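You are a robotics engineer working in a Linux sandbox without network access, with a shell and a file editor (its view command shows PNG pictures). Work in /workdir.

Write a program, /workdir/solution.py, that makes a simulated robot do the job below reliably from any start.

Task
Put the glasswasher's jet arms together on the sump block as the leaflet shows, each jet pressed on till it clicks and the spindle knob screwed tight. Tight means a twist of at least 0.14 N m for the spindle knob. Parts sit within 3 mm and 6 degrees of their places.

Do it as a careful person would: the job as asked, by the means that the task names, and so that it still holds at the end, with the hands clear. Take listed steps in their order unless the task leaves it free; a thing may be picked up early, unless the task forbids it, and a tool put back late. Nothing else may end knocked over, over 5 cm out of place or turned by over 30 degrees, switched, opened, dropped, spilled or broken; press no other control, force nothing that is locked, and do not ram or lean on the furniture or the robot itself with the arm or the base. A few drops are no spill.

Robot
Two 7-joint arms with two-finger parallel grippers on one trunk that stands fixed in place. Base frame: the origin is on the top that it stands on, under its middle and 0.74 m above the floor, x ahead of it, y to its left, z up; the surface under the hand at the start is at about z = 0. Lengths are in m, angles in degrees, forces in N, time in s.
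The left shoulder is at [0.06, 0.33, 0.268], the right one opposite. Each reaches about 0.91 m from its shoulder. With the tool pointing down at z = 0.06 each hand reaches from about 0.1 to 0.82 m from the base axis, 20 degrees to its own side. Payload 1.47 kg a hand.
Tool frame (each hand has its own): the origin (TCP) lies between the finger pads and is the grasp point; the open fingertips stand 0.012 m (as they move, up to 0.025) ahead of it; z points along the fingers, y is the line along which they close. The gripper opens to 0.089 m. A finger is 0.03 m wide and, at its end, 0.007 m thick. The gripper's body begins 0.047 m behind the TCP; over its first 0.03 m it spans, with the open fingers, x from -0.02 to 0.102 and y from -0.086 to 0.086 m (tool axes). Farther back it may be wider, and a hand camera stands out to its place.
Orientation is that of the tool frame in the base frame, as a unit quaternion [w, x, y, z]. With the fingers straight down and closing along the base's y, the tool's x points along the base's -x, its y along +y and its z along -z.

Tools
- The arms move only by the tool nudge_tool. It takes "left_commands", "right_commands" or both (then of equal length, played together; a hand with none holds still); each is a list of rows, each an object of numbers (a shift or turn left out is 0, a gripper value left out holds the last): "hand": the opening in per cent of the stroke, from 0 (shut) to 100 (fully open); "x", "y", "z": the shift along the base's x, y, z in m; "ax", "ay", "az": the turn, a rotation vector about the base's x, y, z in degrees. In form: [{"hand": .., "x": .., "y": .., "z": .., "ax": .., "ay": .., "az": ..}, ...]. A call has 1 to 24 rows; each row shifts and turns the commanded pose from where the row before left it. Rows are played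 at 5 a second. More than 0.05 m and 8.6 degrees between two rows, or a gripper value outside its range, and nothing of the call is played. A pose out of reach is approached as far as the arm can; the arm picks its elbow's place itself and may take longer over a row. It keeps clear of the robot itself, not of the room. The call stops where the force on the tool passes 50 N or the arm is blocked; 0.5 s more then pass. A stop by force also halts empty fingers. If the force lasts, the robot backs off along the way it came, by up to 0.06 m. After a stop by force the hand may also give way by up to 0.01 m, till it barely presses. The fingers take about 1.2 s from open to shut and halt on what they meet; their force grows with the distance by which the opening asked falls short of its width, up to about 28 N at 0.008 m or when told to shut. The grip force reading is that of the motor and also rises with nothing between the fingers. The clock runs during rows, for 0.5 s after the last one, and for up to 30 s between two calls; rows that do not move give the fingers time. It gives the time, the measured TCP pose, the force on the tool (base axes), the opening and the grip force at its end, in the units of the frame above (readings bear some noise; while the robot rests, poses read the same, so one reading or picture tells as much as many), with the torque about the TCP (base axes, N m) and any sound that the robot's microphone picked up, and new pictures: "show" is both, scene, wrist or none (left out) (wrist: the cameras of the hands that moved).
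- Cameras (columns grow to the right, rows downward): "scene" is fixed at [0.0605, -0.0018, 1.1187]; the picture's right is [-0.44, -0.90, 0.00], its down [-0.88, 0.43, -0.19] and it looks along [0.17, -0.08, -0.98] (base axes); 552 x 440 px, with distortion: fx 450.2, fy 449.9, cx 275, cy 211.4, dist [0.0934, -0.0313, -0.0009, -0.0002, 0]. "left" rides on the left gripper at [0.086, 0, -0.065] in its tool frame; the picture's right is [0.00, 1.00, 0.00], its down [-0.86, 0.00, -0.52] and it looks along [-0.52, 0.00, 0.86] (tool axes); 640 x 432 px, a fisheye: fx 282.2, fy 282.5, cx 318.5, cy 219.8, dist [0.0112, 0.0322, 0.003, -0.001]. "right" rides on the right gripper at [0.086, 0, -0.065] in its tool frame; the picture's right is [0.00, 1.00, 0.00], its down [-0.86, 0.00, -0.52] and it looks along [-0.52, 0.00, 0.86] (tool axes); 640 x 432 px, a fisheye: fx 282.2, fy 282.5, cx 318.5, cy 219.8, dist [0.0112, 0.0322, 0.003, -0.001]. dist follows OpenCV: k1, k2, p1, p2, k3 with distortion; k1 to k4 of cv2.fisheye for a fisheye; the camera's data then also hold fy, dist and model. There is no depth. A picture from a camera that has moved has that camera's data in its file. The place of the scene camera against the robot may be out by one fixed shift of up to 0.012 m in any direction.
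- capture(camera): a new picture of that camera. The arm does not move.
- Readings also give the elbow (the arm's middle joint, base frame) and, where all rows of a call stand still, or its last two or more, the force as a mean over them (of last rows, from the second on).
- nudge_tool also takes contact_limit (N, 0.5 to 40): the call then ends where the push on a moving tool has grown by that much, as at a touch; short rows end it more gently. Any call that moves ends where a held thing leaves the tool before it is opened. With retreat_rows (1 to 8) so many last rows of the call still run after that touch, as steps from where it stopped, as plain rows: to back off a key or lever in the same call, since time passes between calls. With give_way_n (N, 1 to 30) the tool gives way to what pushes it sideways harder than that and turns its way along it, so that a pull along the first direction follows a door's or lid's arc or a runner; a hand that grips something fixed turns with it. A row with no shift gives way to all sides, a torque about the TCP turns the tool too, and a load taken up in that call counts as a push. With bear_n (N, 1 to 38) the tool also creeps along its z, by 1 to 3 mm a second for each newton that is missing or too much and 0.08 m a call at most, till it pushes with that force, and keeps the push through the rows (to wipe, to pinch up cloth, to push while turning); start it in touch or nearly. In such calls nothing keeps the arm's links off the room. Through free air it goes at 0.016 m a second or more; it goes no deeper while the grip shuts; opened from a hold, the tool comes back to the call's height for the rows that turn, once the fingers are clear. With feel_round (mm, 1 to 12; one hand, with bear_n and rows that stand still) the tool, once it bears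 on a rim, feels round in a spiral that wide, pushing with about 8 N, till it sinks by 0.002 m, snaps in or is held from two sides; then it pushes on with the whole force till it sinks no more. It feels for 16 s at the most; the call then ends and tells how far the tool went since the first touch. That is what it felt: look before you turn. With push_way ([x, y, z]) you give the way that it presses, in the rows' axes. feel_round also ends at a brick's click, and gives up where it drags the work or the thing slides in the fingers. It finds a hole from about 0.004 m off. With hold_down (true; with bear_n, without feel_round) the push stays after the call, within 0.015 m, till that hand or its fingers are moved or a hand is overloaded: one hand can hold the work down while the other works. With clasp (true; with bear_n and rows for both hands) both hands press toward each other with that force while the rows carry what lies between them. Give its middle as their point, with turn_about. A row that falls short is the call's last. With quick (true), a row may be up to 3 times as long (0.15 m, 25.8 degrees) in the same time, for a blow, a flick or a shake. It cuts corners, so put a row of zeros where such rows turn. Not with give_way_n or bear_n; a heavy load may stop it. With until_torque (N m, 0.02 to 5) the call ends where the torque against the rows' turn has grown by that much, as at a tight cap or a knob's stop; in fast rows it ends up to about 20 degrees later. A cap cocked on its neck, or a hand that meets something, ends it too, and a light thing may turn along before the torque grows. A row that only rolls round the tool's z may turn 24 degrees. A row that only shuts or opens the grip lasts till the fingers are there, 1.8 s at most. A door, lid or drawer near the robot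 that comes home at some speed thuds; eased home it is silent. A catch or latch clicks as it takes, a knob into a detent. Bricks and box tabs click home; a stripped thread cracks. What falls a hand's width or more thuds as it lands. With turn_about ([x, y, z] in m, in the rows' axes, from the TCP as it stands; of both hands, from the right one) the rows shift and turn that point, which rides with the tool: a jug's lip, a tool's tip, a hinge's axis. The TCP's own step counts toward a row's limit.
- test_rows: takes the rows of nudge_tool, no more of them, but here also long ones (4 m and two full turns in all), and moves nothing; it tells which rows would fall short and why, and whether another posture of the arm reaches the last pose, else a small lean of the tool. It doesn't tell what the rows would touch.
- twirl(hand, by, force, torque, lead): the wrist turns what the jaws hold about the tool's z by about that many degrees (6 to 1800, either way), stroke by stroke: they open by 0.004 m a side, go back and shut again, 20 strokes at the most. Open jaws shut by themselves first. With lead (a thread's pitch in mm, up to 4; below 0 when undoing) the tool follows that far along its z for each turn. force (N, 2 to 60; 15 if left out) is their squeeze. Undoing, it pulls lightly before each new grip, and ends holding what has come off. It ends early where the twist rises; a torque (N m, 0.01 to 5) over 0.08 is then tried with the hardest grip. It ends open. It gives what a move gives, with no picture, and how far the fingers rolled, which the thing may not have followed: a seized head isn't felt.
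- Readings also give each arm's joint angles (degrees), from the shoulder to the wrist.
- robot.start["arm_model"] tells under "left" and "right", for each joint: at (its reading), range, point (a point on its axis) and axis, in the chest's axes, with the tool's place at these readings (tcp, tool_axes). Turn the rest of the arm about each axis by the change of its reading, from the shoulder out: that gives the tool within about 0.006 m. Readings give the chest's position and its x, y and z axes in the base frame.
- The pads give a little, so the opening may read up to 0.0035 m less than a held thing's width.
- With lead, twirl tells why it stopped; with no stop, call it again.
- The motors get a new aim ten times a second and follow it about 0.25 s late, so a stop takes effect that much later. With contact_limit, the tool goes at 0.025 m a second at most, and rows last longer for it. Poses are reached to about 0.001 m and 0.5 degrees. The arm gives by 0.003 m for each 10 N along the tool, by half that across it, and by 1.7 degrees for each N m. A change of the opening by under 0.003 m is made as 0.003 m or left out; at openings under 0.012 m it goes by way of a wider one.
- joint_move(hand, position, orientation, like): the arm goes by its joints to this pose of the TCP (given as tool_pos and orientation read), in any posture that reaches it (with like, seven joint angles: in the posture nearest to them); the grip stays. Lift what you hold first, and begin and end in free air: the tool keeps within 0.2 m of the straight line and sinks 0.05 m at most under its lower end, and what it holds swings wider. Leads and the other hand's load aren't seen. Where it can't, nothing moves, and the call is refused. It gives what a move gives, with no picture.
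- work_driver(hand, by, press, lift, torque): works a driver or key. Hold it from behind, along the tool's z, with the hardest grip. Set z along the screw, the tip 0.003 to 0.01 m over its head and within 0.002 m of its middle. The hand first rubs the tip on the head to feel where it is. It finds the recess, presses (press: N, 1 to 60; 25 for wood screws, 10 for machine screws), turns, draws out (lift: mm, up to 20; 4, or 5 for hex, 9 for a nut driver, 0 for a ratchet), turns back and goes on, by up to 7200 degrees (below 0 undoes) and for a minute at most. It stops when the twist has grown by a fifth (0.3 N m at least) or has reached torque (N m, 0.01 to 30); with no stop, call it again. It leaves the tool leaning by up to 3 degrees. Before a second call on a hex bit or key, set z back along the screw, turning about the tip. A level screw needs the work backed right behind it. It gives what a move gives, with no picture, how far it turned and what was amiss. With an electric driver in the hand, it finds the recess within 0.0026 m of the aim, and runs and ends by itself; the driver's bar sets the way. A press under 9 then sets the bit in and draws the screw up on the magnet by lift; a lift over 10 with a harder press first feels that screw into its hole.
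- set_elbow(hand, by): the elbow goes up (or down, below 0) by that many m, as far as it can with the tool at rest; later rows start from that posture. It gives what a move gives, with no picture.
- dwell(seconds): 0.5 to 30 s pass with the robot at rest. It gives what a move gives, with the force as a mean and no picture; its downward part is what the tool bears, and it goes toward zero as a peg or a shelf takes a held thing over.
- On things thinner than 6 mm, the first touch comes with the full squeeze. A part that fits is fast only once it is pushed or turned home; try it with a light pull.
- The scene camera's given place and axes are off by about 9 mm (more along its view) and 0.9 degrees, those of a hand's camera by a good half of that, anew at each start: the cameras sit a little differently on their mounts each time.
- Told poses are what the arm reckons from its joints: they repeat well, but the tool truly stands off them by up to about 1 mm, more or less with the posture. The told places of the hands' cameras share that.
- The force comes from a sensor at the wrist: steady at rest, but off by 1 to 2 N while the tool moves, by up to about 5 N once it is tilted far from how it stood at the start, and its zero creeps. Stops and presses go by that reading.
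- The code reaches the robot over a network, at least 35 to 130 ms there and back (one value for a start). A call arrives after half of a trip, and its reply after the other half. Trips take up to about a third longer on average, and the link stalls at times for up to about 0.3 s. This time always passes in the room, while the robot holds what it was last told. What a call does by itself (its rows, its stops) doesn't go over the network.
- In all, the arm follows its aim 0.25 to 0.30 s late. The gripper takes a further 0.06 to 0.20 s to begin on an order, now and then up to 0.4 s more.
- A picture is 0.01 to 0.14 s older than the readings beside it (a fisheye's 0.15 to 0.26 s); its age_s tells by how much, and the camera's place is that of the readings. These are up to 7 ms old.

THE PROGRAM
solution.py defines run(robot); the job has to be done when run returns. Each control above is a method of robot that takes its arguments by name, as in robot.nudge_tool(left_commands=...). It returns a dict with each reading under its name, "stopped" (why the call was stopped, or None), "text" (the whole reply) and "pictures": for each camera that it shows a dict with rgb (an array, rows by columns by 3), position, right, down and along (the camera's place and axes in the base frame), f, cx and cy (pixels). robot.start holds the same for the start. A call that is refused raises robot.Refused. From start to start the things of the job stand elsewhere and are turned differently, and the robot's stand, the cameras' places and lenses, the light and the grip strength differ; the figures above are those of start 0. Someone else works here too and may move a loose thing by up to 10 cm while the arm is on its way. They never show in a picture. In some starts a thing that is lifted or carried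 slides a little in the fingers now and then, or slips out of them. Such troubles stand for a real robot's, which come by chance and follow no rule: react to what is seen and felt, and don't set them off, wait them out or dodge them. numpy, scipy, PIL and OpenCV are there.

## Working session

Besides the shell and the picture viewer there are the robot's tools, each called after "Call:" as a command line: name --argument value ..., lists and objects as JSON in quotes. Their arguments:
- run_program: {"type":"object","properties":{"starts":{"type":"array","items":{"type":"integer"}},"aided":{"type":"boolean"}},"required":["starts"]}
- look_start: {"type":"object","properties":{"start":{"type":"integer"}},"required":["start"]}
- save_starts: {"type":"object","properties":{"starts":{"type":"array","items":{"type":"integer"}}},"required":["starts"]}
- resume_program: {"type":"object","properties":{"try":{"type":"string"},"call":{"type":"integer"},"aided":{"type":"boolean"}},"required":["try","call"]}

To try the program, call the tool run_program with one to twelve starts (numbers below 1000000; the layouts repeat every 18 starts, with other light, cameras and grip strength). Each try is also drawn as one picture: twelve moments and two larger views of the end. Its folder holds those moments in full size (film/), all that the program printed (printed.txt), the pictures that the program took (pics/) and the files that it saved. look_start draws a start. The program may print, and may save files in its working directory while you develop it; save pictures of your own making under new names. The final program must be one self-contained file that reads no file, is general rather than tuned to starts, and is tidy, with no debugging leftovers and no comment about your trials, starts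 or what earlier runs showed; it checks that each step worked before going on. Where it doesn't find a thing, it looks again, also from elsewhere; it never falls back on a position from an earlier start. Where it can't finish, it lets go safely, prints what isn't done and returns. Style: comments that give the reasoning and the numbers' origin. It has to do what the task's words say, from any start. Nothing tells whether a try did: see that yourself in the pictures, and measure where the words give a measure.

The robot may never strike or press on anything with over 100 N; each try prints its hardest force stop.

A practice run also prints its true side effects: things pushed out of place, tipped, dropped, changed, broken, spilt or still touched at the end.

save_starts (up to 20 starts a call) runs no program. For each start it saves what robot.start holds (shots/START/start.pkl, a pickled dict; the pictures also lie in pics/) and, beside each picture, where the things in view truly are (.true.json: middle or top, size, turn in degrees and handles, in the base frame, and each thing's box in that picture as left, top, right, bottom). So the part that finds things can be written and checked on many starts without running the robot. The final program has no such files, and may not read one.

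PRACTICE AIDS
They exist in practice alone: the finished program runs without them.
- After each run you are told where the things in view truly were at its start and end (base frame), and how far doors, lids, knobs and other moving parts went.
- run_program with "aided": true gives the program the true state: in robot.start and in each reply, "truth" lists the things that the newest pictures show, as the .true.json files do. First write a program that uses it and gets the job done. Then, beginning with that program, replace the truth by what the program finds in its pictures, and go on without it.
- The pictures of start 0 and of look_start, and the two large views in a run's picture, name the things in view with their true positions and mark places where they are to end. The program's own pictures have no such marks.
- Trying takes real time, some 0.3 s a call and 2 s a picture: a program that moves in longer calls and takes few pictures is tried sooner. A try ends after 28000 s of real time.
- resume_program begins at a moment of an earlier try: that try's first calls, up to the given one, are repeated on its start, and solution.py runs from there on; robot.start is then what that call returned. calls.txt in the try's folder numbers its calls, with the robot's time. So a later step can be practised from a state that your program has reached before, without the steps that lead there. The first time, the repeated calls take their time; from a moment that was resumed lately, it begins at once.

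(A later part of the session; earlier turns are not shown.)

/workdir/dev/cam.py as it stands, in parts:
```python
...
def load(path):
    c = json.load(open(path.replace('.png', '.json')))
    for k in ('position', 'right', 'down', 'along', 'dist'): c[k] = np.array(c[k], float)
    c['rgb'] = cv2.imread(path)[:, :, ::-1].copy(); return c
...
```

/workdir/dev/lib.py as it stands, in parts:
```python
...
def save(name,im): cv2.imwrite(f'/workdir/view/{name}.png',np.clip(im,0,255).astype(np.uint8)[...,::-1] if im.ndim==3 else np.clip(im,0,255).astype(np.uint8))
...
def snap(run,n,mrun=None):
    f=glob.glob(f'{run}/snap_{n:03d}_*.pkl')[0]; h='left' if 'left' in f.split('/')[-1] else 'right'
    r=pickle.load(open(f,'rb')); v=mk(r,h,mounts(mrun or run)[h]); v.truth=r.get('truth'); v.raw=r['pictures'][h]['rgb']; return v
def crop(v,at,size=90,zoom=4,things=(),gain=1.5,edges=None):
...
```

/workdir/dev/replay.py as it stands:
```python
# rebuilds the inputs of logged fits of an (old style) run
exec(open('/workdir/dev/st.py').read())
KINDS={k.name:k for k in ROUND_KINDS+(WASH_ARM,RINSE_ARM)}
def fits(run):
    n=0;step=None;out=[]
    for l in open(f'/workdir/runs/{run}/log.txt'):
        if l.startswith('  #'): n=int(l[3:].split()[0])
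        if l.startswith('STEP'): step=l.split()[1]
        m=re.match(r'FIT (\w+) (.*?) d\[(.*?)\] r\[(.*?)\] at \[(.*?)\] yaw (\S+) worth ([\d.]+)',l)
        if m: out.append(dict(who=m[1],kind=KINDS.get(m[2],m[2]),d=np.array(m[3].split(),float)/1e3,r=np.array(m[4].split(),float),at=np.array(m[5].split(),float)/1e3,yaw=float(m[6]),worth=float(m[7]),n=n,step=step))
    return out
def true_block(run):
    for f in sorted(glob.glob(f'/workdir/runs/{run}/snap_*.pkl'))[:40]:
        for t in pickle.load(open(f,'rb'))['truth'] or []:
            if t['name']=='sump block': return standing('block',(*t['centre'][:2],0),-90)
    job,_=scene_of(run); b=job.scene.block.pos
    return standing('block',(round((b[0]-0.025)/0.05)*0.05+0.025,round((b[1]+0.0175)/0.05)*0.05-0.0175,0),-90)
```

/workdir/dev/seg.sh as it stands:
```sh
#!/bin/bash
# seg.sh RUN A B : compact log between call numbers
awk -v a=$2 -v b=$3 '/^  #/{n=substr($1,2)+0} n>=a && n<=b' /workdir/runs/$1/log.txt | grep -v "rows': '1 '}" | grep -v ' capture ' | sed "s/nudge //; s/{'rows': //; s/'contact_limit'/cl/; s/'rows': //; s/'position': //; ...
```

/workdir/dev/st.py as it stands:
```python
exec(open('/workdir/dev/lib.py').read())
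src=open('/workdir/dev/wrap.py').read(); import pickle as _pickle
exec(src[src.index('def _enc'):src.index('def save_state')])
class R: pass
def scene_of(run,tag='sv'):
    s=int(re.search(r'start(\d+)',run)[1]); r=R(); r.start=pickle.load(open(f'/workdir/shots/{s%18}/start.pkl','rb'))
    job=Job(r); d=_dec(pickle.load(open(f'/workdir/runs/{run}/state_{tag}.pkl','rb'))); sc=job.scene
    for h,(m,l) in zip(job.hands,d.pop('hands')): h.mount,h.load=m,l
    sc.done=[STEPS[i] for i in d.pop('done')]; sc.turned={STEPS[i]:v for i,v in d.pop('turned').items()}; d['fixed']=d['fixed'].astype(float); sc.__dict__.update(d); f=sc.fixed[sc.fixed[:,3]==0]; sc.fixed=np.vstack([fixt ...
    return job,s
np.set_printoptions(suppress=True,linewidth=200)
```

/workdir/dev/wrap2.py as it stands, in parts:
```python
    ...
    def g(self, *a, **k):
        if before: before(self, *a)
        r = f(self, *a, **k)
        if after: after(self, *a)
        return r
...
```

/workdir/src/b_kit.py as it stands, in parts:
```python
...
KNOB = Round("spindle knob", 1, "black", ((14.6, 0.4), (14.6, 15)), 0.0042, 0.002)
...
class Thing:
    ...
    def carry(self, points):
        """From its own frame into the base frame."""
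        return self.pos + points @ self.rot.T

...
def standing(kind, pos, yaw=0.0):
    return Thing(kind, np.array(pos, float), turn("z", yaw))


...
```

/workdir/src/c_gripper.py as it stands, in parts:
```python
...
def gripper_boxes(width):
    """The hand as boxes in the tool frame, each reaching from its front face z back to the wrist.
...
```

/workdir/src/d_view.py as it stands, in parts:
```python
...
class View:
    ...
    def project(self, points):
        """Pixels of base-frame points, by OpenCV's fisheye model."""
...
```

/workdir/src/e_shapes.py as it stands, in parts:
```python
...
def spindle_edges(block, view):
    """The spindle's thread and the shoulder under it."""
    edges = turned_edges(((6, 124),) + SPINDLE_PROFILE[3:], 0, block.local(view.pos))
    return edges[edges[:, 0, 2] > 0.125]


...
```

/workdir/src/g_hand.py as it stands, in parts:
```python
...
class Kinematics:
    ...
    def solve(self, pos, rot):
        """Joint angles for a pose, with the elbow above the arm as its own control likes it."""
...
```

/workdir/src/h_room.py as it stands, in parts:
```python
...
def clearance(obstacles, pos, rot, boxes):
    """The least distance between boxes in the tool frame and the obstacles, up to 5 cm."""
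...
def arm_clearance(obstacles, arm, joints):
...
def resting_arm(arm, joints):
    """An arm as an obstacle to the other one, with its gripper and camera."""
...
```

```bash
cd /workdir; W=190 dev/seg.sh 030_start82 183 194; echo; W=190 dev/seg.sh 030_start82 252 264;  echo; W=190 dev/seg.sh 030_start82 432 440; grep -h "^SURVEY" runs/030_start74/log.txt | cut -c1-200 | tail -4
```

```text
 #183 joint_move left {[0.225 -0.229 0.29] REFUSED it found no way there; nothing moved
 #184 joint l {[0.529 -0.018 0.29] -> [528.8 -17.8 290.0] F[0.3 0.2 -0.5] w18.2 g28 
 #185 joint l {[0.226 -0.23 0.29] -> [225.0 -229.8 289.6] F[0.4 0.3 -0.3] w18.2 g28 
 #186 test_rows left 1 x-0.3 y+11.4 z-169.7: left hand would fall short: row 1 (row 1: the arm would meet the other arm; short by 0.149 m and 0.0 degrees; another posture of the arm reaches 
 #187 joint l {[0.404 0.073 0.359] -> [403.4 73.1 358.7] F[0.2 1.0 -0.7] w18.2 g28 
 #188 joint l {[0.33 0.33 0.33] -> [329.8 330.3 329.7] F[0.5 0.5 -0.3] w18.2 g29 
 #189 joint l {[0.404 0.074 0.359] -> [403.5 72.5 358.6] F[0.1 0.4 -0.5] w18.2 g28 
 #190 joint l {[0.225 -0.229 0.29] -> [225.6 -228.4 290.7] F[0.7 0.6 -0.7] w18.2 g28 
FIT check_load blue jet d[ 0.6 -0. 0. ] r[0. 0. 0.] at [ 224.1 -227.1 261.9] yaw -210.0 worth 0.82 
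FIT rival blue jet d[ 0.7 -0. -0.2] r[0. 0. 0.] at [ 224. -227.1 261.7] yaw -210.0 worth 0.81 
FIT measure_block block d[0.7 0.5 0. ] r[0. 0. 0.2] at [ 226.1 -167.9 0. ] yaw -89.8 worth 0.62 
FIT measure_arm wash arm d[-0.3 1.3 0. ] r[0. 0. 0.3] at [ 226.7 -168. 75. ] yaw -89.7 worth 0.83 
 #194 l 4 x-9.3 y+16.9 z-143.5 az+0.1 -> [222.5 -224.1 248.0] F[0.6 0.5 -0.6] w18.2 g28 {left hand out of reach approached as far as the arm can: row 2 (row 2: the arm would meet the other a
Trouble: the left hand was held up on its way.
SETDOWN blue jet 0

 #252 l 7 z+262.7 -> [540.1 210.0 289.9] F[0.5 0.5 -0.8] w18.2 g28 
 #253 joint l {[0.135 0.071 0.33] -> [134.3 71.0 329.9] F[0.2 0.5 -0.2] w18.2 g28 
 #254 joint_move left {[0.226 -0.23 0.29] REFUSED it found no way there; nothing moved
 #255 joint l {[0.226 -0.229 0.29] -> [225.2 -229.8 290.4] F[0.4 0.6 0.1] w18.2 g28 
 #256 test_rows left 1 x-0.2 y+10.8 z-170.3: left hand would fall short: row 1 (row 1: the arm would meet the other arm; short by 0.127 m and 0.0 degrees; another posture of the arm reaches 
 #257 joint l {[0.135 0.071 0.33] -> [134.2 71.1 329.4] F[0.5 0.2 -0.3] w18.2 g28 
 #258 joint l {[0.225 -0.229 0.29] -> [225.2 -229.1 290.1] F[0.1 0.4 -0.5] w18.2 g28 
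 #259 test_rows left 1 x+0.1 y+10.8 z-170.3: left hand would fall short: row 1 (row 1: the arm would meet the other arm; short by 0.155 m and 0.0 degrees; another posture of the arm reaches 
 #260 joint l {[0.226 -0.23 0.29] -> [226.3 -230.0 290.0] F[0.5 0.6 -0.2] w18.2 g28 
 #261 test_rows left 1 x-0.5 y+11.5 z-170.3: left hand would fall short: row 1 (row 1: the arm would meet the other arm; short by 0.171 m and 0.0 degrees; no clear posture reaches the last p
 #262 joint l {[0.529 -0.017 0.29] -> [528.8 -17.1 289.7] F[0.1 0.7 -0.4] w18.2 g28 
 #263 joint l {[0.225 -0.229 0.29] -> [226.5 -228.9 290.0] F[0.4 0.6 -0.4] w18.2 g28 
 #264 test_rows left 1 x+0.4 y+11.2 z-170.3: left hand would fall short: row 1 (row 1: the arm would meet the other arm; short by 0.145 m and 0.0 degrees; another posture of the arm reaches 
Trouble: the blue jet cannot be brought to its seat.
SETDOWN blue jet 0

 #432 l {cl: 5 1 x-1 y+2.7 z-20.1 -> [539.6 299.7 29.2] F[-0.2 0.7 -0.2] w30.0 g0 
 #433 l 1 hand=0 -> [539.7 299.5 29.3] F[0.1 0.9 -0.1] w17.5 g29 
 #434 l 7 x+12.5 y-34.4 z+260.6 -> [552.2 265.3 289.4] F[0.3 0.7 -0.2] w17.5 g28 
 #435 joint l {[0.145 0.074 0.33] -> [144.3 73.6 330.3] F[-0.3 0.8 -0.4] w17.5 g28 
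 #436 joint l {[0.235 -0.243 0.29] -> [234.8 -244.0 289.5] F[0.0 0.7 -0.2] w17.5 g28 
FIT check_load blue jet d[ 0.2 -0. 0. ] r[0. 0. 0.] at [ 234.3 -241.9 260.8] yaw -109.7 worth 0.79 
FIT rival blue jet d[ 0.5 -0. -0.3] r[0. 0. 0.] at [ 234.2 -242.2 260.4] yaw -109.7 worth 0.78 
FIT measure_block block d[-0.1 1.5 0. ] r[0. 0. 0.1] at [ 225.2 -166.8 0. ] yaw -89.9 worth 0.69 
FIT measure_arm wash arm d[-1.6 0.1 0. ] r[ 0. 0. -0.8] at [ 225.5 -166.7 75. ] yaw -90.4 worth 0.77 
 #440 l 4 x-13.9 y-22.2 z-141.9 az-0.1 -> [224.7 -258.3 191.3] F[0.1 0.9 -0.3] w17.5 g28 {left hand out of reach approached as far as the arm can: row 3 (row 3: the arm would meet the other 
Trouble: the left hand was held up on its way.
SURVEY block [ 324 -168] -90; leaflet [ 507 -201] 0; wash arm [530  39] 7; rinse arm [367 314] 65; blue jet [364  61]; blue jet [326 163]; spindle knob [ 329 -425]; blue jet [ 442 -205]; spacer [ 369 
SURVEY block [ 324 -168] -90; leaflet [ 507 -201] 0; wash arm [530  39] 6; rinse arm [367 314] 65; blue jet [326 164]; blue jet [364  60]; spindle knob [ 328 -425]; spacer [ 369 -373]; blue jet [ 442 
SURVEY block [ 324 -168] -90; leaflet [ 507 -201] 0; wash arm [530  39] 6; rinse arm [367 314] 65; blue jet [364  61]; blue jet [327 163]; spindle knob [ 329 -423]; blue jet [ 442 -205]; spacer [ 368 
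SURVEY block [ 324 -168] -90; leaflet [ 507 -201] 0; wash arm [530  39] 6; rinse arm [368 314] 65; blue jet [364  61]; blue jet [326 164]; spindle knob [ 328 -424]; blue jet [ 442 -205]; spacer [ 368 
```

```bash
cd /workdir; grep -h "#186 \|#194 \|#440 " runs/030_start82/log.txt | cut -c1-700; grep -h "joint r" runs/030_start82/log.txt | sed -n 1,40p | cut -c1-110 | awk '{print $1,$5,$6,$7}' | tr '\n' ';'; ls runs/030_start82/film; python - <<'EOF'
import cv2,numpy as np,glob
f=sorted(glob.glob('/workdir/runs/030_start82/film/*'))
ims=[cv2.imread(x) for x in f if 'scene' in x or True][3:9]
ims=[cv2.resize(i,(552,440)) for i in ims]
cv2.imwrite('/workdir/view/t.png',np.vstack([np.hstack(ims[:3]),np.hstack(ims[3:])]))
EOF
```

```text
  #186 test_rows left {'rows': '1 x-0.3 y+11.4 z-169.7'}: left hand would fall short: row 1 (row 1: the arm would meet the other arm; short by 0.149 m and 0.0 degrees; another posture of the arm reaches the last pose)
  #194 nudge l {'rows': '4 x-9.3 y+16.9 z-143.5 az+0.1'} -> [222.5, -224.1, 248.0] F[0.6, 0.5, -0.6] T[-0.07, 0.09, 0.0] w18.2 g28 t260  {'left hand out of reach, approached as far as the arm can': 'row 2 (row 2: the arm would meet the other arm; short by 0.03 m and 0.0 degrees)'}
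  #440 nudge l {'rows': '4 x-13.9 y-22.2 z-141.9 az-0.1'} -> [224.7, -258.3, 191.3] F[0.1, 0.9, -0.3] T[-0.14, 0.02, -0.01] w17.5 g28 t574  {'left hand out of reach, approached as far as the arm can': 'row 3 (row 3: the arm would meet the other arm; short by 0.009 m and 0.0 degrees)'}
#1 [0.326, -0.377, 0.33]};#23 [0.33, -0.45, 0.28]};#27 [0.33, -0.3, 0.28]};#31 [0.3, -0.15, 0.28]};#35 [0.42, -0.42, 0.28]};#40 [0.388, -0.371, 0.29]};#51 [0.225, -0.099, 0.29]};#65 [0.335, -0.27, 0.29]};#66 [0.301, -0.47, 0.29]};#77 [0.27, -0.273, 0.29]};#91 [0.28, -0.435, 0.308]};#92 [0.174, -0.574, 0.33]};#225 [0.33, -0.45, 0.28]};#229 [0.33, -0.3, 0.28]};#233 [0.3, -0.15, 0.28]};#237 [0.42, -0.42, 0.28]};#241 [0.174, -0.574, 0.33]};#295 [0.33, -0.45, 0.28]};#299 [0.33, -0.3, 0.28]};#303 [0.3, -0.15, 0.28]};#307 [0.42, -0.42, 0.28]};#311 [0.353, -0.062, 0.29]};#322 [0.226, -0.229, 0.29]};#342 [0.279, -0.398, 0.313]};#343 [0.174, -0.574, 0.33]};#472 [0.33, -0.45, 0.28]};#476 [0.33, -0.3, 0.28]};#480 [0.3, -0.15, 0.28]};#484 [0.42, -0.42, 0.28]};#488 [0.174, -0.574, 0.33]};#535 [0.33, -0.45, 0.28]};#539 [0.33, -0.3, 0.28]};#543 [0.3, -0.15, 0.28]};#547 [0.42, -0.42, 0.28]};#551 [0.174, -0.574, 0.33]};#598 [0.33, -0.45, 0.28]};#602 [0.33, -0.3, 0.28]};#606 [0.3, -0.15, 0.28]};#610 [0.42, -0.42, 0.28]};#614 [0.174, -0.574, 0.33]};00_0s.png
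01_36s.png
02_78s.png
03_127s.png
04_176s.png
05_248s.png
06_346s.png
07_486s.png
08_634s.png
09_785s.png
10_917s.png
11_1022s.png
```

View /workdir/view/t.png

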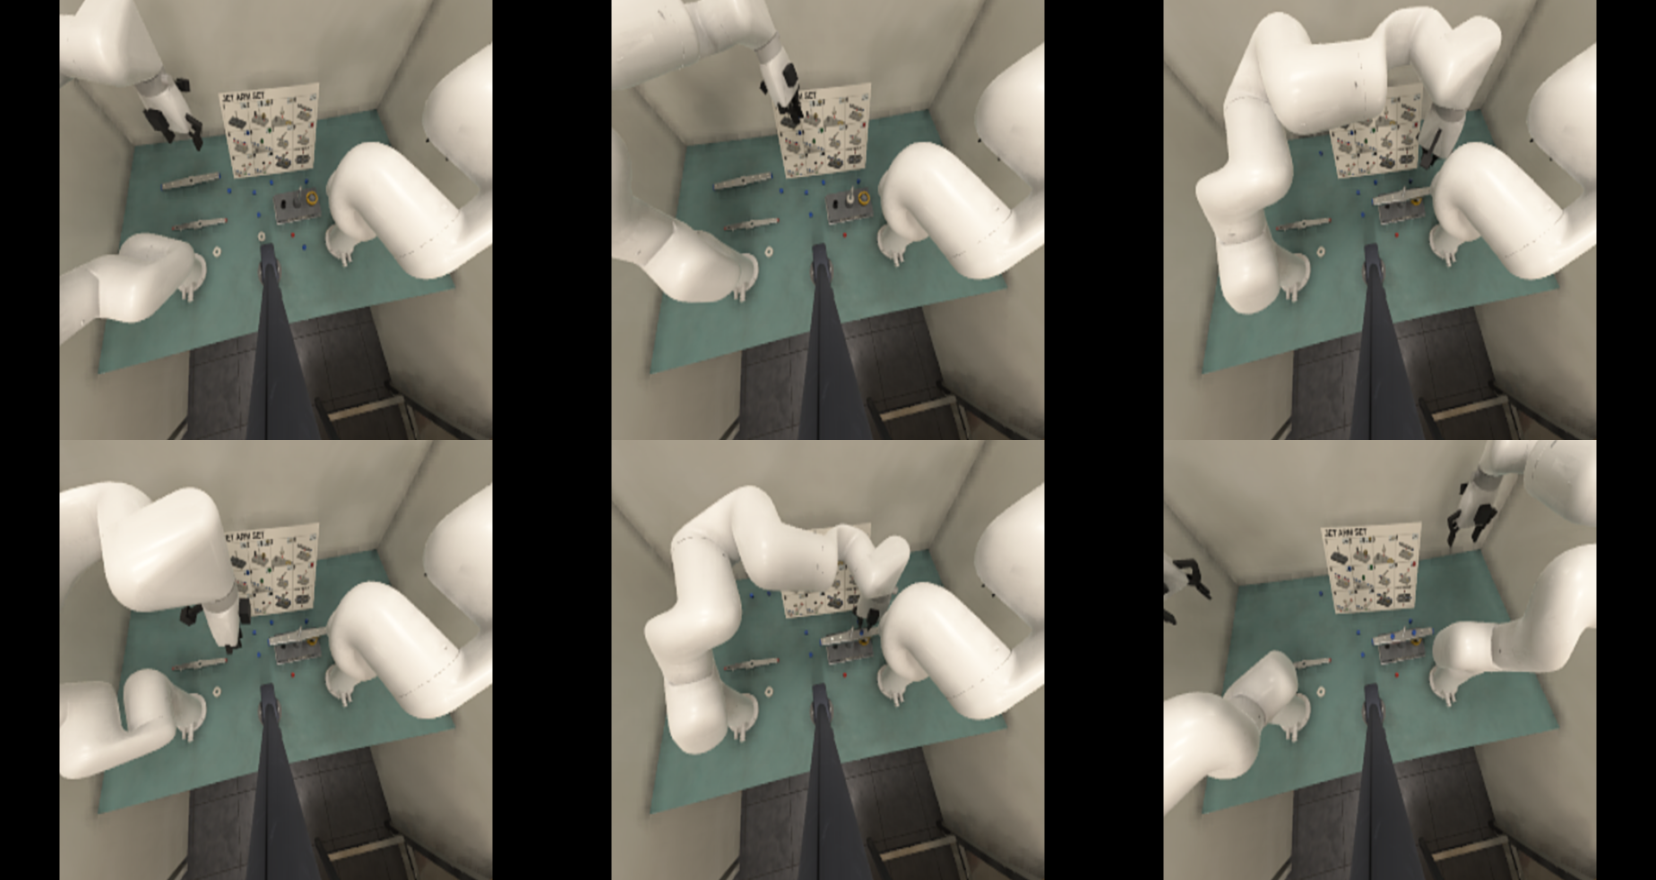

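```bash
cd /workdir; W=175 dev/seg.sh 030_start85 505 562 | grep -v "^FIT rival\|^FIT check" | cut -c1-175; echo; W=150 dev/seg.sh 030_start79 572 700 | grep -v "joint\|^FIT fit_block" | grep "measure_arm\|measure_block\|hand=\|STEP\|Trouble\|cl:" | sed 's/d\[.*at//' | cut -c1-110
```

```text
 #505 r 7 x-0.1 y-0.1 z+262.7 -> [387.7 -29.2 289.9] F[-0.6 0.1 -0.7] w16.1 g23 
 #506 joint r {[0.397 -0.317 0.29] -> [396.6 -317.6 290.4] F[-0.7 0.5 0.1] w16.1 g28 
FIT measure_block block d[ 0.5 -0.3 0. ] r[0. 0. 0.2] at [ 276.3 -317.5 0. ] yaw -89.6 worth 0.92 
FIT measure_arm rinse arm d[ 1. -0.6 0. ] r[0. 0. 0.8] at [ 276.8 -317.8 117. ] yaw 1.0 worth 0.67 
 #510 r 3 x-30.3 y+1.7 z-107.9 ax-0.1 az+0.2 -> [367.3 -315.0 182.1] F[-0.6 0.4 0.1] w15.7 g28 
FIT measure_arm rinse arm d[0.7 0. 0. ] r[0. 0. 0.1] at [ 276.5 -317.2 117. ] yaw 1.1 worth 0.66 
FIT find_nipple rinse arm d[ 0.1 -0.6 0. ] r[0. 0. 0.] at [ 276. -317.8 117. ] yaw 1.1 worth 0.77 
 #513 r 1 x+12.3 y-0.5 z-4 az-0.1 -> [379.2 -316.2 178.3] F[-0.7 0.7 -0.2] w15.7 g28 
 #514 r 1 z-11 -> [378.9 -315.8 166.7] F[-0.9 0.5 -0.1] w15.7 g28 
 #516 r {cl: 3 15 z-21.4 -> [378.4 -315.8 160.1] F[-2.0 0.4 0.0] w15.7 g28 row 7: TOUCH 
 #517 r 1 x-1.1 z-3 -> [378.3 -315.9 157.0] F[-1.3 0.5 -0.2] w15.7 g28 
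 #518 r 1 x+0.1 z-3 -> [378.5 -315.8 154.3] F[-0.5 0.4 0.2] w15.7 g28 
 #519 r 1 x-0.2 z-3 -> [378.0 -315.4 151.6] F[0.4 0.7 1.3] w15.7 g28 
 #520 r 1 x-0.2 z-3 -> [378.4 -316.3 150.2] F[-0.4 0.8 3.4] w15.7 g27 
 #521 r 1 x-0.8 z-3 -> [378.6 -315.8 148.8] F[0.3 0.8 6.8] w15.7 g28 
 #522 r 1 x-0.8 z-3 -> [378.7 -316.0 147.7] F[-0.6 0.8 9.7] w15.7 g28 
 #523 r 1 x-1 z-3 -> [378.7 -315.7 146.7] F[-1.6 0.6 14.2] w15.7 g28 
 #524 r 1 x-1.1 z-3 -> [378.0 -315.9 145.3] F[-1.0 0.1 16.5] w15.7 g28 {heard: snap
 #525 r 1 x+5.1 y+0.2 z+11.2 -> [378.4 -316.0 148.2] F[-3.9 0.5 3.3] w15.7 g28 
 #526 r 1 hand=30 -> [378.2 -316.0 149.0] F[-1.1 0.4 -0.1] w26.9 g0 
 #527 r 2 x+7.6 y-0.2 z+60 -> [386.9 -315.7 207.3] F[-0.4 0.6 0.0] w26.9 g0 
 #528 r 3 x+10.6 y-0.3 z+82.7 -> [396.9 -316.3 289.9] F[-1.0 0.4 -0.1] w26.9 g0 
STATE 12 after call 528 time 594.1
STEP 13 red jet -0.1
 #529 joint r {[0.331 -0.486 0.288] -> [330.8 -485.9 287.6] F[-0.8 1.2 0.3] w26.9 g0 
 #530 joint r {[0.199 -0.584 0.29] -> [198.4 -583.7 290.0] F[-0.4 0.8 0.1] w26.9 g0 
 #531 r 1 hand=31 -> [198.8 -583.4 290.0] F[-0.6 0.7 0.2] w26.9 g0 
PICK red jet right [ 0.199 -0.478 0. ] tilt 0 yaw 90 lean 22
 #533 r 6 y+76.9 z-190.4 -> [198.8 -506.3 100.4] F[-0.6 1.0 0.3] w26.9 g0 
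FIT find_again red jet d[ 1.2 -1.3 0. ] r[0. 0. 0.] at [ 199.9 -479.3 0. ] yaw 0.0 worth 0.86 
FIT find_again red jet d[-0. -0.6 0. ] r[0. 0. 0.] at [ 199.9 -479.3 0. ] yaw 0.0 worth 0.87 
FIT find_again red jet d[ 0.2 -0.5 0. ] r[0. 0. 0.] at [ 200. -486.5 7.8] yaw 90.0 worth 0.73 
FIT find_again red jet d[0.2 1.5 0. ] r[0. 0. 0.] at [ 199.4 -484.6 12.5] yaw 84.0 worth 0.63 
FIT find_again red jet d[-0.3 -1.1 0. ] r[0. 0. 0.] at [ 199.3 -484.4 17.1] yaw 0.0 worth 0.59 
 #537 r 2 x+1.2 y+18.1 z-47.9 -> [199.8 -489.2 52.0] F[-0.5 0.3 0.5] w26.9 g0 
 #538 r {cl: 5 1 y+8.1 z-20.1 -> [199.5 -480.6 32.1] F[-0.6 0.8 0.6] w26.9 g0 
 #539 r 1 hand=0 -> [199.5 -480.7 32.0] F[-0.6 0.6 0.3] w15.7 g28 
 #540 r 7 y-104.3 z+258.4 -> [199.6 -585.2 290.9] F[-0.4 0.7 0.2] w15.7 g28 
 #541 joint r {[0.252 -0.43 0.302] -> [252.0 -429.2 302.0] F[-0.9 0.8 0.4] w15.7 g28 
 #542 joint r {[0.21 -0.319 0.29] -> [209.6 -318.2 289.7] F[-1.0 0.6 0.1] w15.7 g28 
FIT measure_block block d[-0.4 -0.2 0. ] r[ 0. 0. -1.4] at [ 275.3 -317.5 0. ] yaw -91.2 worth 0.47 
FIT measure_arm rinse arm d[ 0.3 -0.3 0. ] r[0. 0. 0.6] at [ 276.1 -317.5 117. ] yaw 1.7 worth 0.51 
 #546 r 3 x-48.2 y-1.6 z-103.3 ax+0.1 az-0.1 -> [161.3 -320.4 186.5] F[-0.9 0.5 0.2] w15.7 g28 
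FIT measure_arm rinse arm d[-1.5 -0.4 0. ] r[ 0. 0. -0.2] at [ 274.3 -317.6 117. ] yaw 1.5 worth 0.56 
FIT find_nipple rinse arm d[-0.3 0.7 0. ] r[0. 0. 0.] at [ 275.2 -316.9 117. ] yaw 1.5 worth 0.64 
 #549 r 1 x+11.5 y+0.7 z-4 -> [172.9 -319.4 182.6] F[-0.8 0.7 0.0] w15.7 g28 
 #550 r 1 z-11 -> [172.8 -319.4 172.0] F[-0.3 0.0 -0.1] w15.7 g28 
 #552 r {cl: 3 15 z-22.2 -> [172.9 -319.4 155.9] F[-1.1 0.3 1.6] w15.7 g28 row 13: TOUCH 
 #553 r 1 x-1 y-0.1 z-3 -> [172.5 -319.1 154.5] F[-1.1 0.4 4.2] w15.7 g28 
 #554 r 1 x-0.8 y-0.1 z-3 -> [172.5 -320.1 153.1] F[-1.4 0.5 8.3] w15.7 g28 
 #555 r 1 x-0.8 y-0.1 z-3 -> [172.1 -319.6 151.9] F[-0.8 0.5 11.5] w15.7 g28 
 #556 r 1 x-0.9 y-0.1 z-3 -> [172.1 -319.8 151.2] F[-0.6 0.2 15.5] w15.7 g28 
 #557 r 1 x-1.2 y-0.1 z-3 -> [172.1 -320.0 150.5] F[0.5 0.7 20.1] w15.7 g28 
 #558 r 1 x+4.9 y+0.5 z+11.6 -> [172.5 -319.1 153.7] F[-1.9 0.7 4.5] w15.7 g28 
 #559 r 1 hand=30 -> [172.6 -319.3 155.6] F[-0.9 1.1 0.0] w25.9 g0 
 #560 r 2 x+15.9 z+60 -> [188.5 -319.8 212.4] F[-0.8 0.4 -0.1] w25.9 g0 
 #561 r 3 x+20.5 y-0.2 z+77.5 -> [209.0 -319.6 290.0] F[-0.9 0.7 -0.5] w25.9 g0 
TAMP
Trouble: no hand reaches the red jet.
 #562 joint r {[0.174 -0.575 0.33] -> [173.6 -575.0 330.3] F[-0.3 0.4 0.0] w25.9 g0 

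STEP square wash arm
 #578 l 1 hand=56 -> [324.6 -62.1 289.7] F[-0.5 -0.3 0.3] w49.6 g0 
FIT measure_block block  [ 324.1 -166. 0. ] yaw -89.6 worth 0.75 
FIT measure_block block  [ 324.1 -166. 0. ] yaw -89.6 worth 0.75 
FIT measure_arm wash arm  [ 324.8 -166. 75. ] yaw -89.4 worth 0.90 
STEP square rinse arm
 #586 r 1 hand=44 -> [408.4 -166.9 289.6] F[-0.3 0.5 0.4] w38.8 g0 
FIT measure_block block  [ 327. -167. 0.] yaw -89.9 worth 0.88 
FIT measure_block block  [ 327. -167. 0.] yaw -89.9 worth 0.88 
FIT measure_arm rinse arm  [ 326.9 -167.5 117. ] yaw -0.9 worth 0.56 
FIT measure_arm rinse arm  [ 326.2 -168.3 117. ] yaw -1.4 worth 0.84 
 #594 r {cl: 4 1 z-35 -> [408.7 -169.2 143.5] F[-0.5 0.6 0.8] w38.8 g0 
 #595 r 1 hand=23 -> [408.7 -169.2 143.6] F[-0.4 0.7 1.1] w20.7 g1 
 #596 r 1 hand=44 -> [408.7 -169.2 143.5] F[-0.7 0.6 1.1] w38.8 g0 
 #598 r 1 hand=46 -> [408.7 -168.5 289.7] F[-0.3 0.3 0.6] w41.5 g0 
FIT measure_block block  [ 326.8 -166.8 0. ] yaw -90.1 worth 0.83 
FIT measure_block block  [ 326.8 -166.8 0. ] yaw -90.1 worth 0.83 
FIT measure_arm rinse arm  [ 326.6 -166.6 117. ] yaw -1.4 worth 0.53 
FIT measure_arm rinse arm  [ 326.3 -168.3 117. ] yaw -1.2 worth 0.79 
 #606 r {cl: 4 1 z-35 -> [408.4 -168.6 143.9] F[0.2 0.4 0.6] w41.5 g0 
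 #607 r 1 hand=23 -> [408.3 -168.6 143.7] F[0.0 0.4 0.8] w20.7 g0 
 #608 r 1 hand=46 -> [408.3 -168.6 143.7] F[0.0 0.4 0.8] w40.8 g0 
 #611 r 1 hand=44 -> [408.3 -166.5 290.1] F[-0.6 0.2 0.3] w38.1 g0 
FIT measure_block block  [ 327.1 -167.3 0. ] yaw -89.9 worth 0.80 
FIT measure_block block  [ 327.1 -167.3 0. ] yaw -89.9 worth 0.80 
FIT measure_arm rinse arm  [ 326.9 -166.4 117. ] yaw -0.8 worth 0.56 
FIT measure_arm rinse arm  [ 325.9 -168.5 117. ] yaw -0.9 worth 0.83 
 #619 r {cl: 4 1 z-35 -> [408.4 -168.8 143.8] F[0.0 0.5 0.6] w38.1 g0 
 #620 r 1 hand=23 -> [408.4 -168.8 143.9] F[0.3 0.6 0.7] w20.7 g0 
 #621 r 1 hand=44 -> [408.4 -168.8 143.9] F[0.3 0.7 0.6] w38.8 g0 
 #623 r 1 hand=44 -> [408.3 -168.7 289.5] F[0.2 0.2 0.2] w38.8 g0 
FIT measure_block block  [ 326.6 -166.9 0. ] yaw -90.0 worth 0.84 
FIT measure_block block  [ 326.6 -166.8 0. ] yaw -90.0 worth 0.81 
FIT measure_arm rinse arm  [ 328.2 -168.2 117. ] yaw -0.9 worth 0.65 
FIT measure_arm rinse arm  [ 326.1 -168.4 117. ] yaw -0.9 worth 0.84 
 #631 r {cl: 4 1 z-35 -> [408.4 -168.5 143.3] F[-0.1 0.8 0.5] w38.8 g0 
 #632 r 1 hand=23 -> [408.3 -168.6 143.3] F[-0.1 0.8 0.9] w20.7 g0 
 #633 r 1 hand=44 -> [408.3 -168.6 143.3] F[0.0 0.9 1.1] w38.8 g0 
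Trouble: the rinse arm does not stay in its place.
 #638 l 1 hand=100 -> [349.9 250.2 279.9] F[-0.5 -0.6 0.4] w88.7 g0 
 #642 l 1 hand=100 -> [450.2 100.8 279.9] F[-0.5 -0.7 0.6] w88.7 g0 
 #646 l 1 hand=100 -> [419.8 220.4 280.4] F[-0.9 -0.5 0.4] w88.7 g0 
 #650 l 1 hand=100 -> [300.4 50.1 280.0] F[-0.6 -0.5 0.4] w88.7 g0 
 #654 l 1 hand=100 -> [330.1 49.9 280.1] F[-0.7 -0.6 0.6] w88.7 g0 
 #660 r 1 hand=100 -> [330.0 -450.4 279.7] F[0.1 0.1 1.0] w88.7 g0 
 #664 r 1 hand=100 -> [330.1 -300.1 279.5] F[0.0 0.6 0.6] w88.7 g0 
 #668 r 1 hand=100 -> [299.7 -150.1 279.1] F[-0.1 0.5 0.8] w88.7 g0 
 #672 r 1 hand=100 -> [420.2 -419.5 280.2] F[-0.2 0.0 0.5] w88.7 g0 
STEP square rinse arm
 #676 r 1 hand=45 -> [408.8 -167.1 290.0] F[0.1 0.5 1.2] w40.1 g0 
FIT measure_block block  [ 326.9 -166.6 0. ] yaw -90.0 worth 0.85 
FIT measure_block block  [ 326.9 -166.6 0. ] yaw -90.0 worth 0.85 
FIT measure_arm rinse arm  [ 327.2 -166.3 117. ] yaw -1.0 worth 0.54 
FIT measure_arm rinse arm  [ 326.2 -168.3 117. ] yaw -0.9 worth 0.83 
 #684 r {cl: 4 1 z-35 -> [408.4 -168.4 143.4] F[0.4 0.3 0.9] w40.1 g0 
 #685 r 1 hand=23 -> [408.4 -168.3 143.5] F[0.4 0.3 0.9] w20.7 g0 
 #686 r 1 hand=45 -> [408.4 -168.3 143.5] F[0.3 0.3 1.1] w40.1 g0 
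 #689 r 1 hand=44 -> [408.5 -166.9 289.7] F[0.2 0.2 1.2] w40.1 g0 
FIT measure_block block  [ 326.9 -166.9 0. ] yaw -90.0 worth 0.85 
FIT measure_block block  [ 326.9 -166.9 0. ] yaw -90.0 worth 0.85 
FIT measure_arm rinse arm  [ 326.8 -166.3 117. ] yaw -0.6 worth 0.57 
```

```bash
cd /workdir; cat dev/t_dry.py; cat > dev/t.py <<'EOF'
exec(open('/workdir/dev/st.py').read())
def cl(job,r,h,pos=None):
    hand=job.hands[h=='right']; idle=job.hands[h!='right']; q=r[h+'_orientation']; rot=Rotation.from_quat([*q[1:],q[0]]).as_matrix()
    ob=resting_arm(idle.arm,np.radians(r[idle.side+'_joint angles']))
    p=np.array(r[h+'_tool_pos']) if pos is None else np.array(pos); j=np.radians(r[h+'_joint angles']) if pos is None else hand.arm.solve(p,rot)
    return clearance(ob,p,rot,gripper_boxes(r[h+'_width'])),arm_clearance(ob,hand.arm,j)
out=[]
for run in sorted(glob.glob('/workdir/runs/030*')+glob.glob('/workdir/runs/024*')):
    job,s=scene_of(run.split('/')[-1])
    for f in sorted(glob.glob(run+'/snap*')):
        r=pickle.load(open(f,'rb')); h='left' if 'left' in f.split('/')[-1] else 'right'; c=cl(job,r,h)
        if min(c)<0.04: out.append((round(min(c),3),np.round(c,3).tolist(),s,f.split('/')[-1][5:10],np.round(r[h+'_tool_pos'],3).tolist()))
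for o in sorted(out)[:22]: print(o)
job,s=scene_of('030_start82')
for n,ps in ((193,[(.2225,-.2241,.248),(.220,-.220,.218),(.216,-.212,.147)]),(439,[(.2247,-.2583,.1913),(.223,-.263,.182),(.221,-.266,.148)])):
    r=pickle.load(open(glob.glob(f'/workdir/runs/030_start82/snap_{n}*')[0],'rb')); print(r['left_joint angles'],r['right_joint angles'])
    for p in ps: print(n,p,np.round(cl(job,r,'left',p),3))
EOF
python dev/t.py
```

```text
exec(open('/workdir/dev/st.py').read())
# dry run of the planner: the hands are teleported
def teleport(job,out):
    sc=job.scene
    for h in job.hands:
        def swing(j,h=h):
            h.joints=j; h.pos,h.rot=h.arm.forward(j)[:2]; h.aim=h.pos,h.rot; h.n+=1; return True
        h.n=0; h.swing=swing; h.set_opening=lambda w,h=h:setattr(h,'width',w); h.reaches=lambda *a:True
    def pick(part,w):
        h=w.hand; h.width=2*part.kind.radius; yaw=yaw_of(w.rot)
        if not part.fallen: part.rot=turn('z',yaw)
        h.load=part.seen_from(w.pos,w.rot); sc.loose.remove(part)
        h.lean=l=round(lean_of(w.rot)); out.append('%s%s%s%s'%(part.kind.name[:2],h.side[0].upper(),l or '','t' if w.opening-h.width<0.01 else '')); return True
    def set_down(h,lean,holds):
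        w=job.go_over(sc.ways_to_set_down(h,lean,holds))
        if not w: raise Trouble('no place')
        p=settled(Thing(h.load.kind,w.pos+w.rot@h.load.pos,w.rot@h.load.rot)); sc.loose.append(p); h.load=None; out.append('>(%.2f,%.2f,l%d,t%d)'%(*p.pos[:2],lean,p.tilt))
    job.pick,job.set_down=pick,set_down
def dry(run):
    job,s=scene_of(run); sc=job.scene; out=[]; t0=time.time(); teleport(job,out)
    for st in STEPS:
        try:
            job.clear_ahead(st)
            h=job.fetch(st); w=job.go_over(sc.ways_to_seat(st,h,h.load))
            if not w: raise Trouble('noseat')
            if st.arm:
                a=round(abs(wrap(yaw_of(w.rot)-sc.seat(st).yaw,180)))
                if a: out[-1]+='@%d'%a
            top=h.pos[2]
            if top<0.28: out[-1]+='^%.2f'%top
        except Trouble as e: out.append('!!%d:%s'%(STEPS.index(st),e))
        for h in job.hands: h.load=None
        sc.done.append(st)
        if st.arm:
            w=next(sc.ways_to_tamp(st),None); l=round(lean_of(sc.tilt(st).T@w.rot)) if w else 99
            if l: out[-1]+='[T%d]'%l
    print(s%18,' '.join(out),'| swings',[h.n for h in job.hands],'t=%.0f'%(time.time()-t0),flush=True)
if sys.argv[0].endswith('t_dry.py'):
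    for run in sys.argv[1:]: dry(run.split('/')[-1])
(np.float64(-0.006), [-0.006, 0.019], 66, '710_l', [0.21, -0.173, 0.182])
(np.float64(-0.005), [-0.005, 0.02], 79, '509_l', [0.21, -0.171, 0.182])
(np.float64(-0.004), [-0.004, 0.021], 68, '495_l', [0.21, -0.172, 0.183])
(np.float64(0.001), [0.001, 0.006], 66, '729_l', [0.203, -0.169, 0.29])
(np.float64(0.001), [0.001, 0.006], 70, '760_l', [0.204, -0.17, 0.29])
(np.float64(0.003), [0.003, 0.008], 66, '707_l', [0.204, -0.169, 0.29])
(np.float64(0.003), [0.003, 0.008], 73, '700_l', [0.203, -0.166, 0.29])
(np.float64(0.003), [0.003, 0.008], 79, '506_l', [0.203, -0.166, 0.29])
(np.float64(0.003), [0.003, 0.009], 72, '610_l', [0.204, -0.164, 0.29])
(np.float64(0.003), [0.003, 0.071], 66, '635_l', [0.151, -0.129, 0.097])
(np.float64(0.004), [0.004, 0.008], 68, '492_l', [0.203, -0.167, 0.29])
(np.float64(0.004), [0.004, 0.026], 73, '467_r', [0.126, 0.147, 0.096])
(np.float64(0.004), [0.004, 0.078], 66, '641_l', [0.15, -0.129, 0.079])
(np.float64(0.006), [0.006, 0.026], 70, '763_l', [0.22, -0.169, 0.2])
(np.float64(0.006), [0.006, 0.028], 66, '732_l', [0.219, -0.169, 0.2])
(np.float64(0.007), [0.007, 0.031], 72, '613_l', [0.22, -0.163, 0.2])
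(np.float64(0.007), [0.007, 0.056], 76, '558_r', [0.257, 0.277, 0.097])
(np.float64(0.008), [0.008, 0.021], 82, '360_l', [0.226, -0.219, 0.164])
(np.float64(0.008), [0.008, 0.03], 73, '703_l', [0.22, -0.167, 0.2])
(np.float64(0.009), [0.009, 0.022], 68, '403_r', [0.208, 0.258, 0.099])
(np.float64(0.01), [0.01, 0.023], 89, '430_r', [0.153, 0.183, 0.099])
(np.float64(0.01), [0.01, 0.071], 66, '531_l', [0.234, -0.172, 0.077])
[73.1, 25.5, 1.4, 72.3, -1.8, 86.0, 44.6] [-65.3, -41.3, 0.2, 135.2, 0.1, 86.1, -0.1]
193 (0.2225, -0.2241, 0.248) [0.006 0.025]
193 (0.22, -0.22, 0.218) [0.002 0.017]
193 (0.216, -0.212, 0.147) [-0.     0.014]
[70.7, 22.8, 1.0, 77.5, 3.9, 77.3, 141.2] [-65.3, -41.3, 0.2, 135.1, 0.1, 86.0, -0.1]
439 (0.2247, -0.2583, 0.1913) [0.003 0.024]
439 (0.223, -0.263, 0.182) [-0.002  0.019]
439 (0.221, -0.266, 0.148) [-0.003  0.015]
```

```bash
cd /workdir; for a in "69 filter" "73 filter" "78 wash arm"; do s=${a%% *}; n=${a#* }; echo "$a: $(grep -h '^SURVEY' runs/030_start$s/log.txt | grep -o "$n \[[^]]*\][ 0-9-]*" | head -3 | tr '\n' ' ')"; done; W=160 dev/seg.sh 030_start78 172 176 | grep FIT; W=160 dev/seg.sh 030_start89 590 596; grep -h "FIT measure_block" runs/030*/log.txt | grep "r\[0. 0. 0.\]" | sed -E 's/.*worth ([0-9.]+).*/\1/' | sort -n | head -24 | tr '\n' ' '
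cat > dev/t.py <<'EOF'
exec(open('/workdir/dev/replay.py').read())
ims=[]
for s in (89,69,70,76,68,73):
    name='030_start%d'%s; fs=fits(name); i=[i for i,f in enumerate(fs) if f['who']=='check_load' and f['kind'] is KNOB and f['step']=='15'][0]; f=fs[i]; b=[g for g in fs[i:] if g['who']=='measure_block'][0]
    v=snap('/workdir/runs/'+name,f['n']); k=standing(KNOB,f['at'],f['yaw']); blk=standing('block',b['at'],b['yaw'])
    t=[t for t in v.truth or [] if t['name']=='spindle knob']; print(s,f['at'],f['worth'],t and t[0]['centre'],b['at'],b['worth'])
    im=crop(v,k.pos,(65,75),4,[k],2.0)
    u,w=v.project(k.pos).astype(int)
    for p in v.project(blk.carry(spindle_edges(blk,v))[:,0]): cv2.circle(im,(int((p[0]-u+65.5)*4),int((p[1]-w+75.5)*4)),1,(0,255,255),-1)
    ims.append(im)
save('t',np.vstack([np.hstack(ims[:3]),np.hstack(ims[3:])]))
EOF
python dev/t.py
```

```text
69 filter: filter [ 134 -139] filter [  52 -115] 
73 filter: filter [ 407 -444] filter [ 383 -496] 
78 wash arm: wash arm [421 309] 80 wash arm [419 309] 80 wash arm [420 309] 80 
FIT find_again wash arm d[-0.7 0.9 0. ] r[ 0. 0. -0.6] at [418.4 310.2 0. ] yaw 79.8 worth 0.35 
 #590 r 7 z+263 -> [432.6 -395.4 290.3] F[0.7 0.3 -0.8] w28.4 g27 
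 #591 joint r {[0.326 -0.268 0.29] -> [325.8 -268.4 289.9] F[0.7 0.2 -0.5] w28.4 g27 
 #594 r 3 x-20 y-3.3 z-87.2 az+0.2 -> [306.3 -272.1 202.6] F[1.0 0.3 -0.4] w28.4 g28 
FIT check_load spindle knob d[ 0.6 -0.5 0. ] r[0. 0. 0.] at [ 305.6 -271.4 176.2] yaw -170.0 worth 0.34 
FIT rival spindle knob d[ 3.8 -0.1 -3.1] r[0. 0. 0.] at [ 302.5 -272.3 173.1] yaw -170.0 worth 0.50 
FIT measure_block block d[-0.8 0.6 0. ] r[0. 0. 0.] at [ 324.4 -267.5 0. ] yaw -90.2 worth 0.31 
Trouble: the spindle is not where it was.
0.31 0.38 0.40 0.40 0.42 0.44 0.46 0.47 0.47 0.48 0.48 0.49 0.49 0.49 0.49 0.50 0.51 0.51 0.51 0.52 0.54 0.54 0.54 0.54 89 [ 0.3056 -0.2714  0.1762] 0.34 [0.305, -0.272, 0.184] [ 0.3244 -0.2675  0.    ] 0.31
69 [ 0.2583 -0.1761  0.1764] 0.57 [0.258, -0.177, 0.184] [ 0.2751 -0.1664  0.    ] 0.48
70 [ 0.3084 -0.1772  0.1759] 0.48 [0.308, -0.177, 0.183] [ 0.3254 -0.167   0.    ] 0.6
76 [ 0.3163 -0.201   0.1758] 0.48 [0.316, -0.199, 0.183] [ 0.3253 -0.2174  0.    ] 0.46
68 [ 0.3085 -0.1764  0.1759] 0.45 [0.308, -0.177, 0.183] [ 0.3246 -0.1675  0.    ] 0.4
73 [ 0.3076 -0.1778  0.1765] 0.55 [0.307, -0.178, 0.184] [ 0.325  -0.1676  0.    ] 0.38
```

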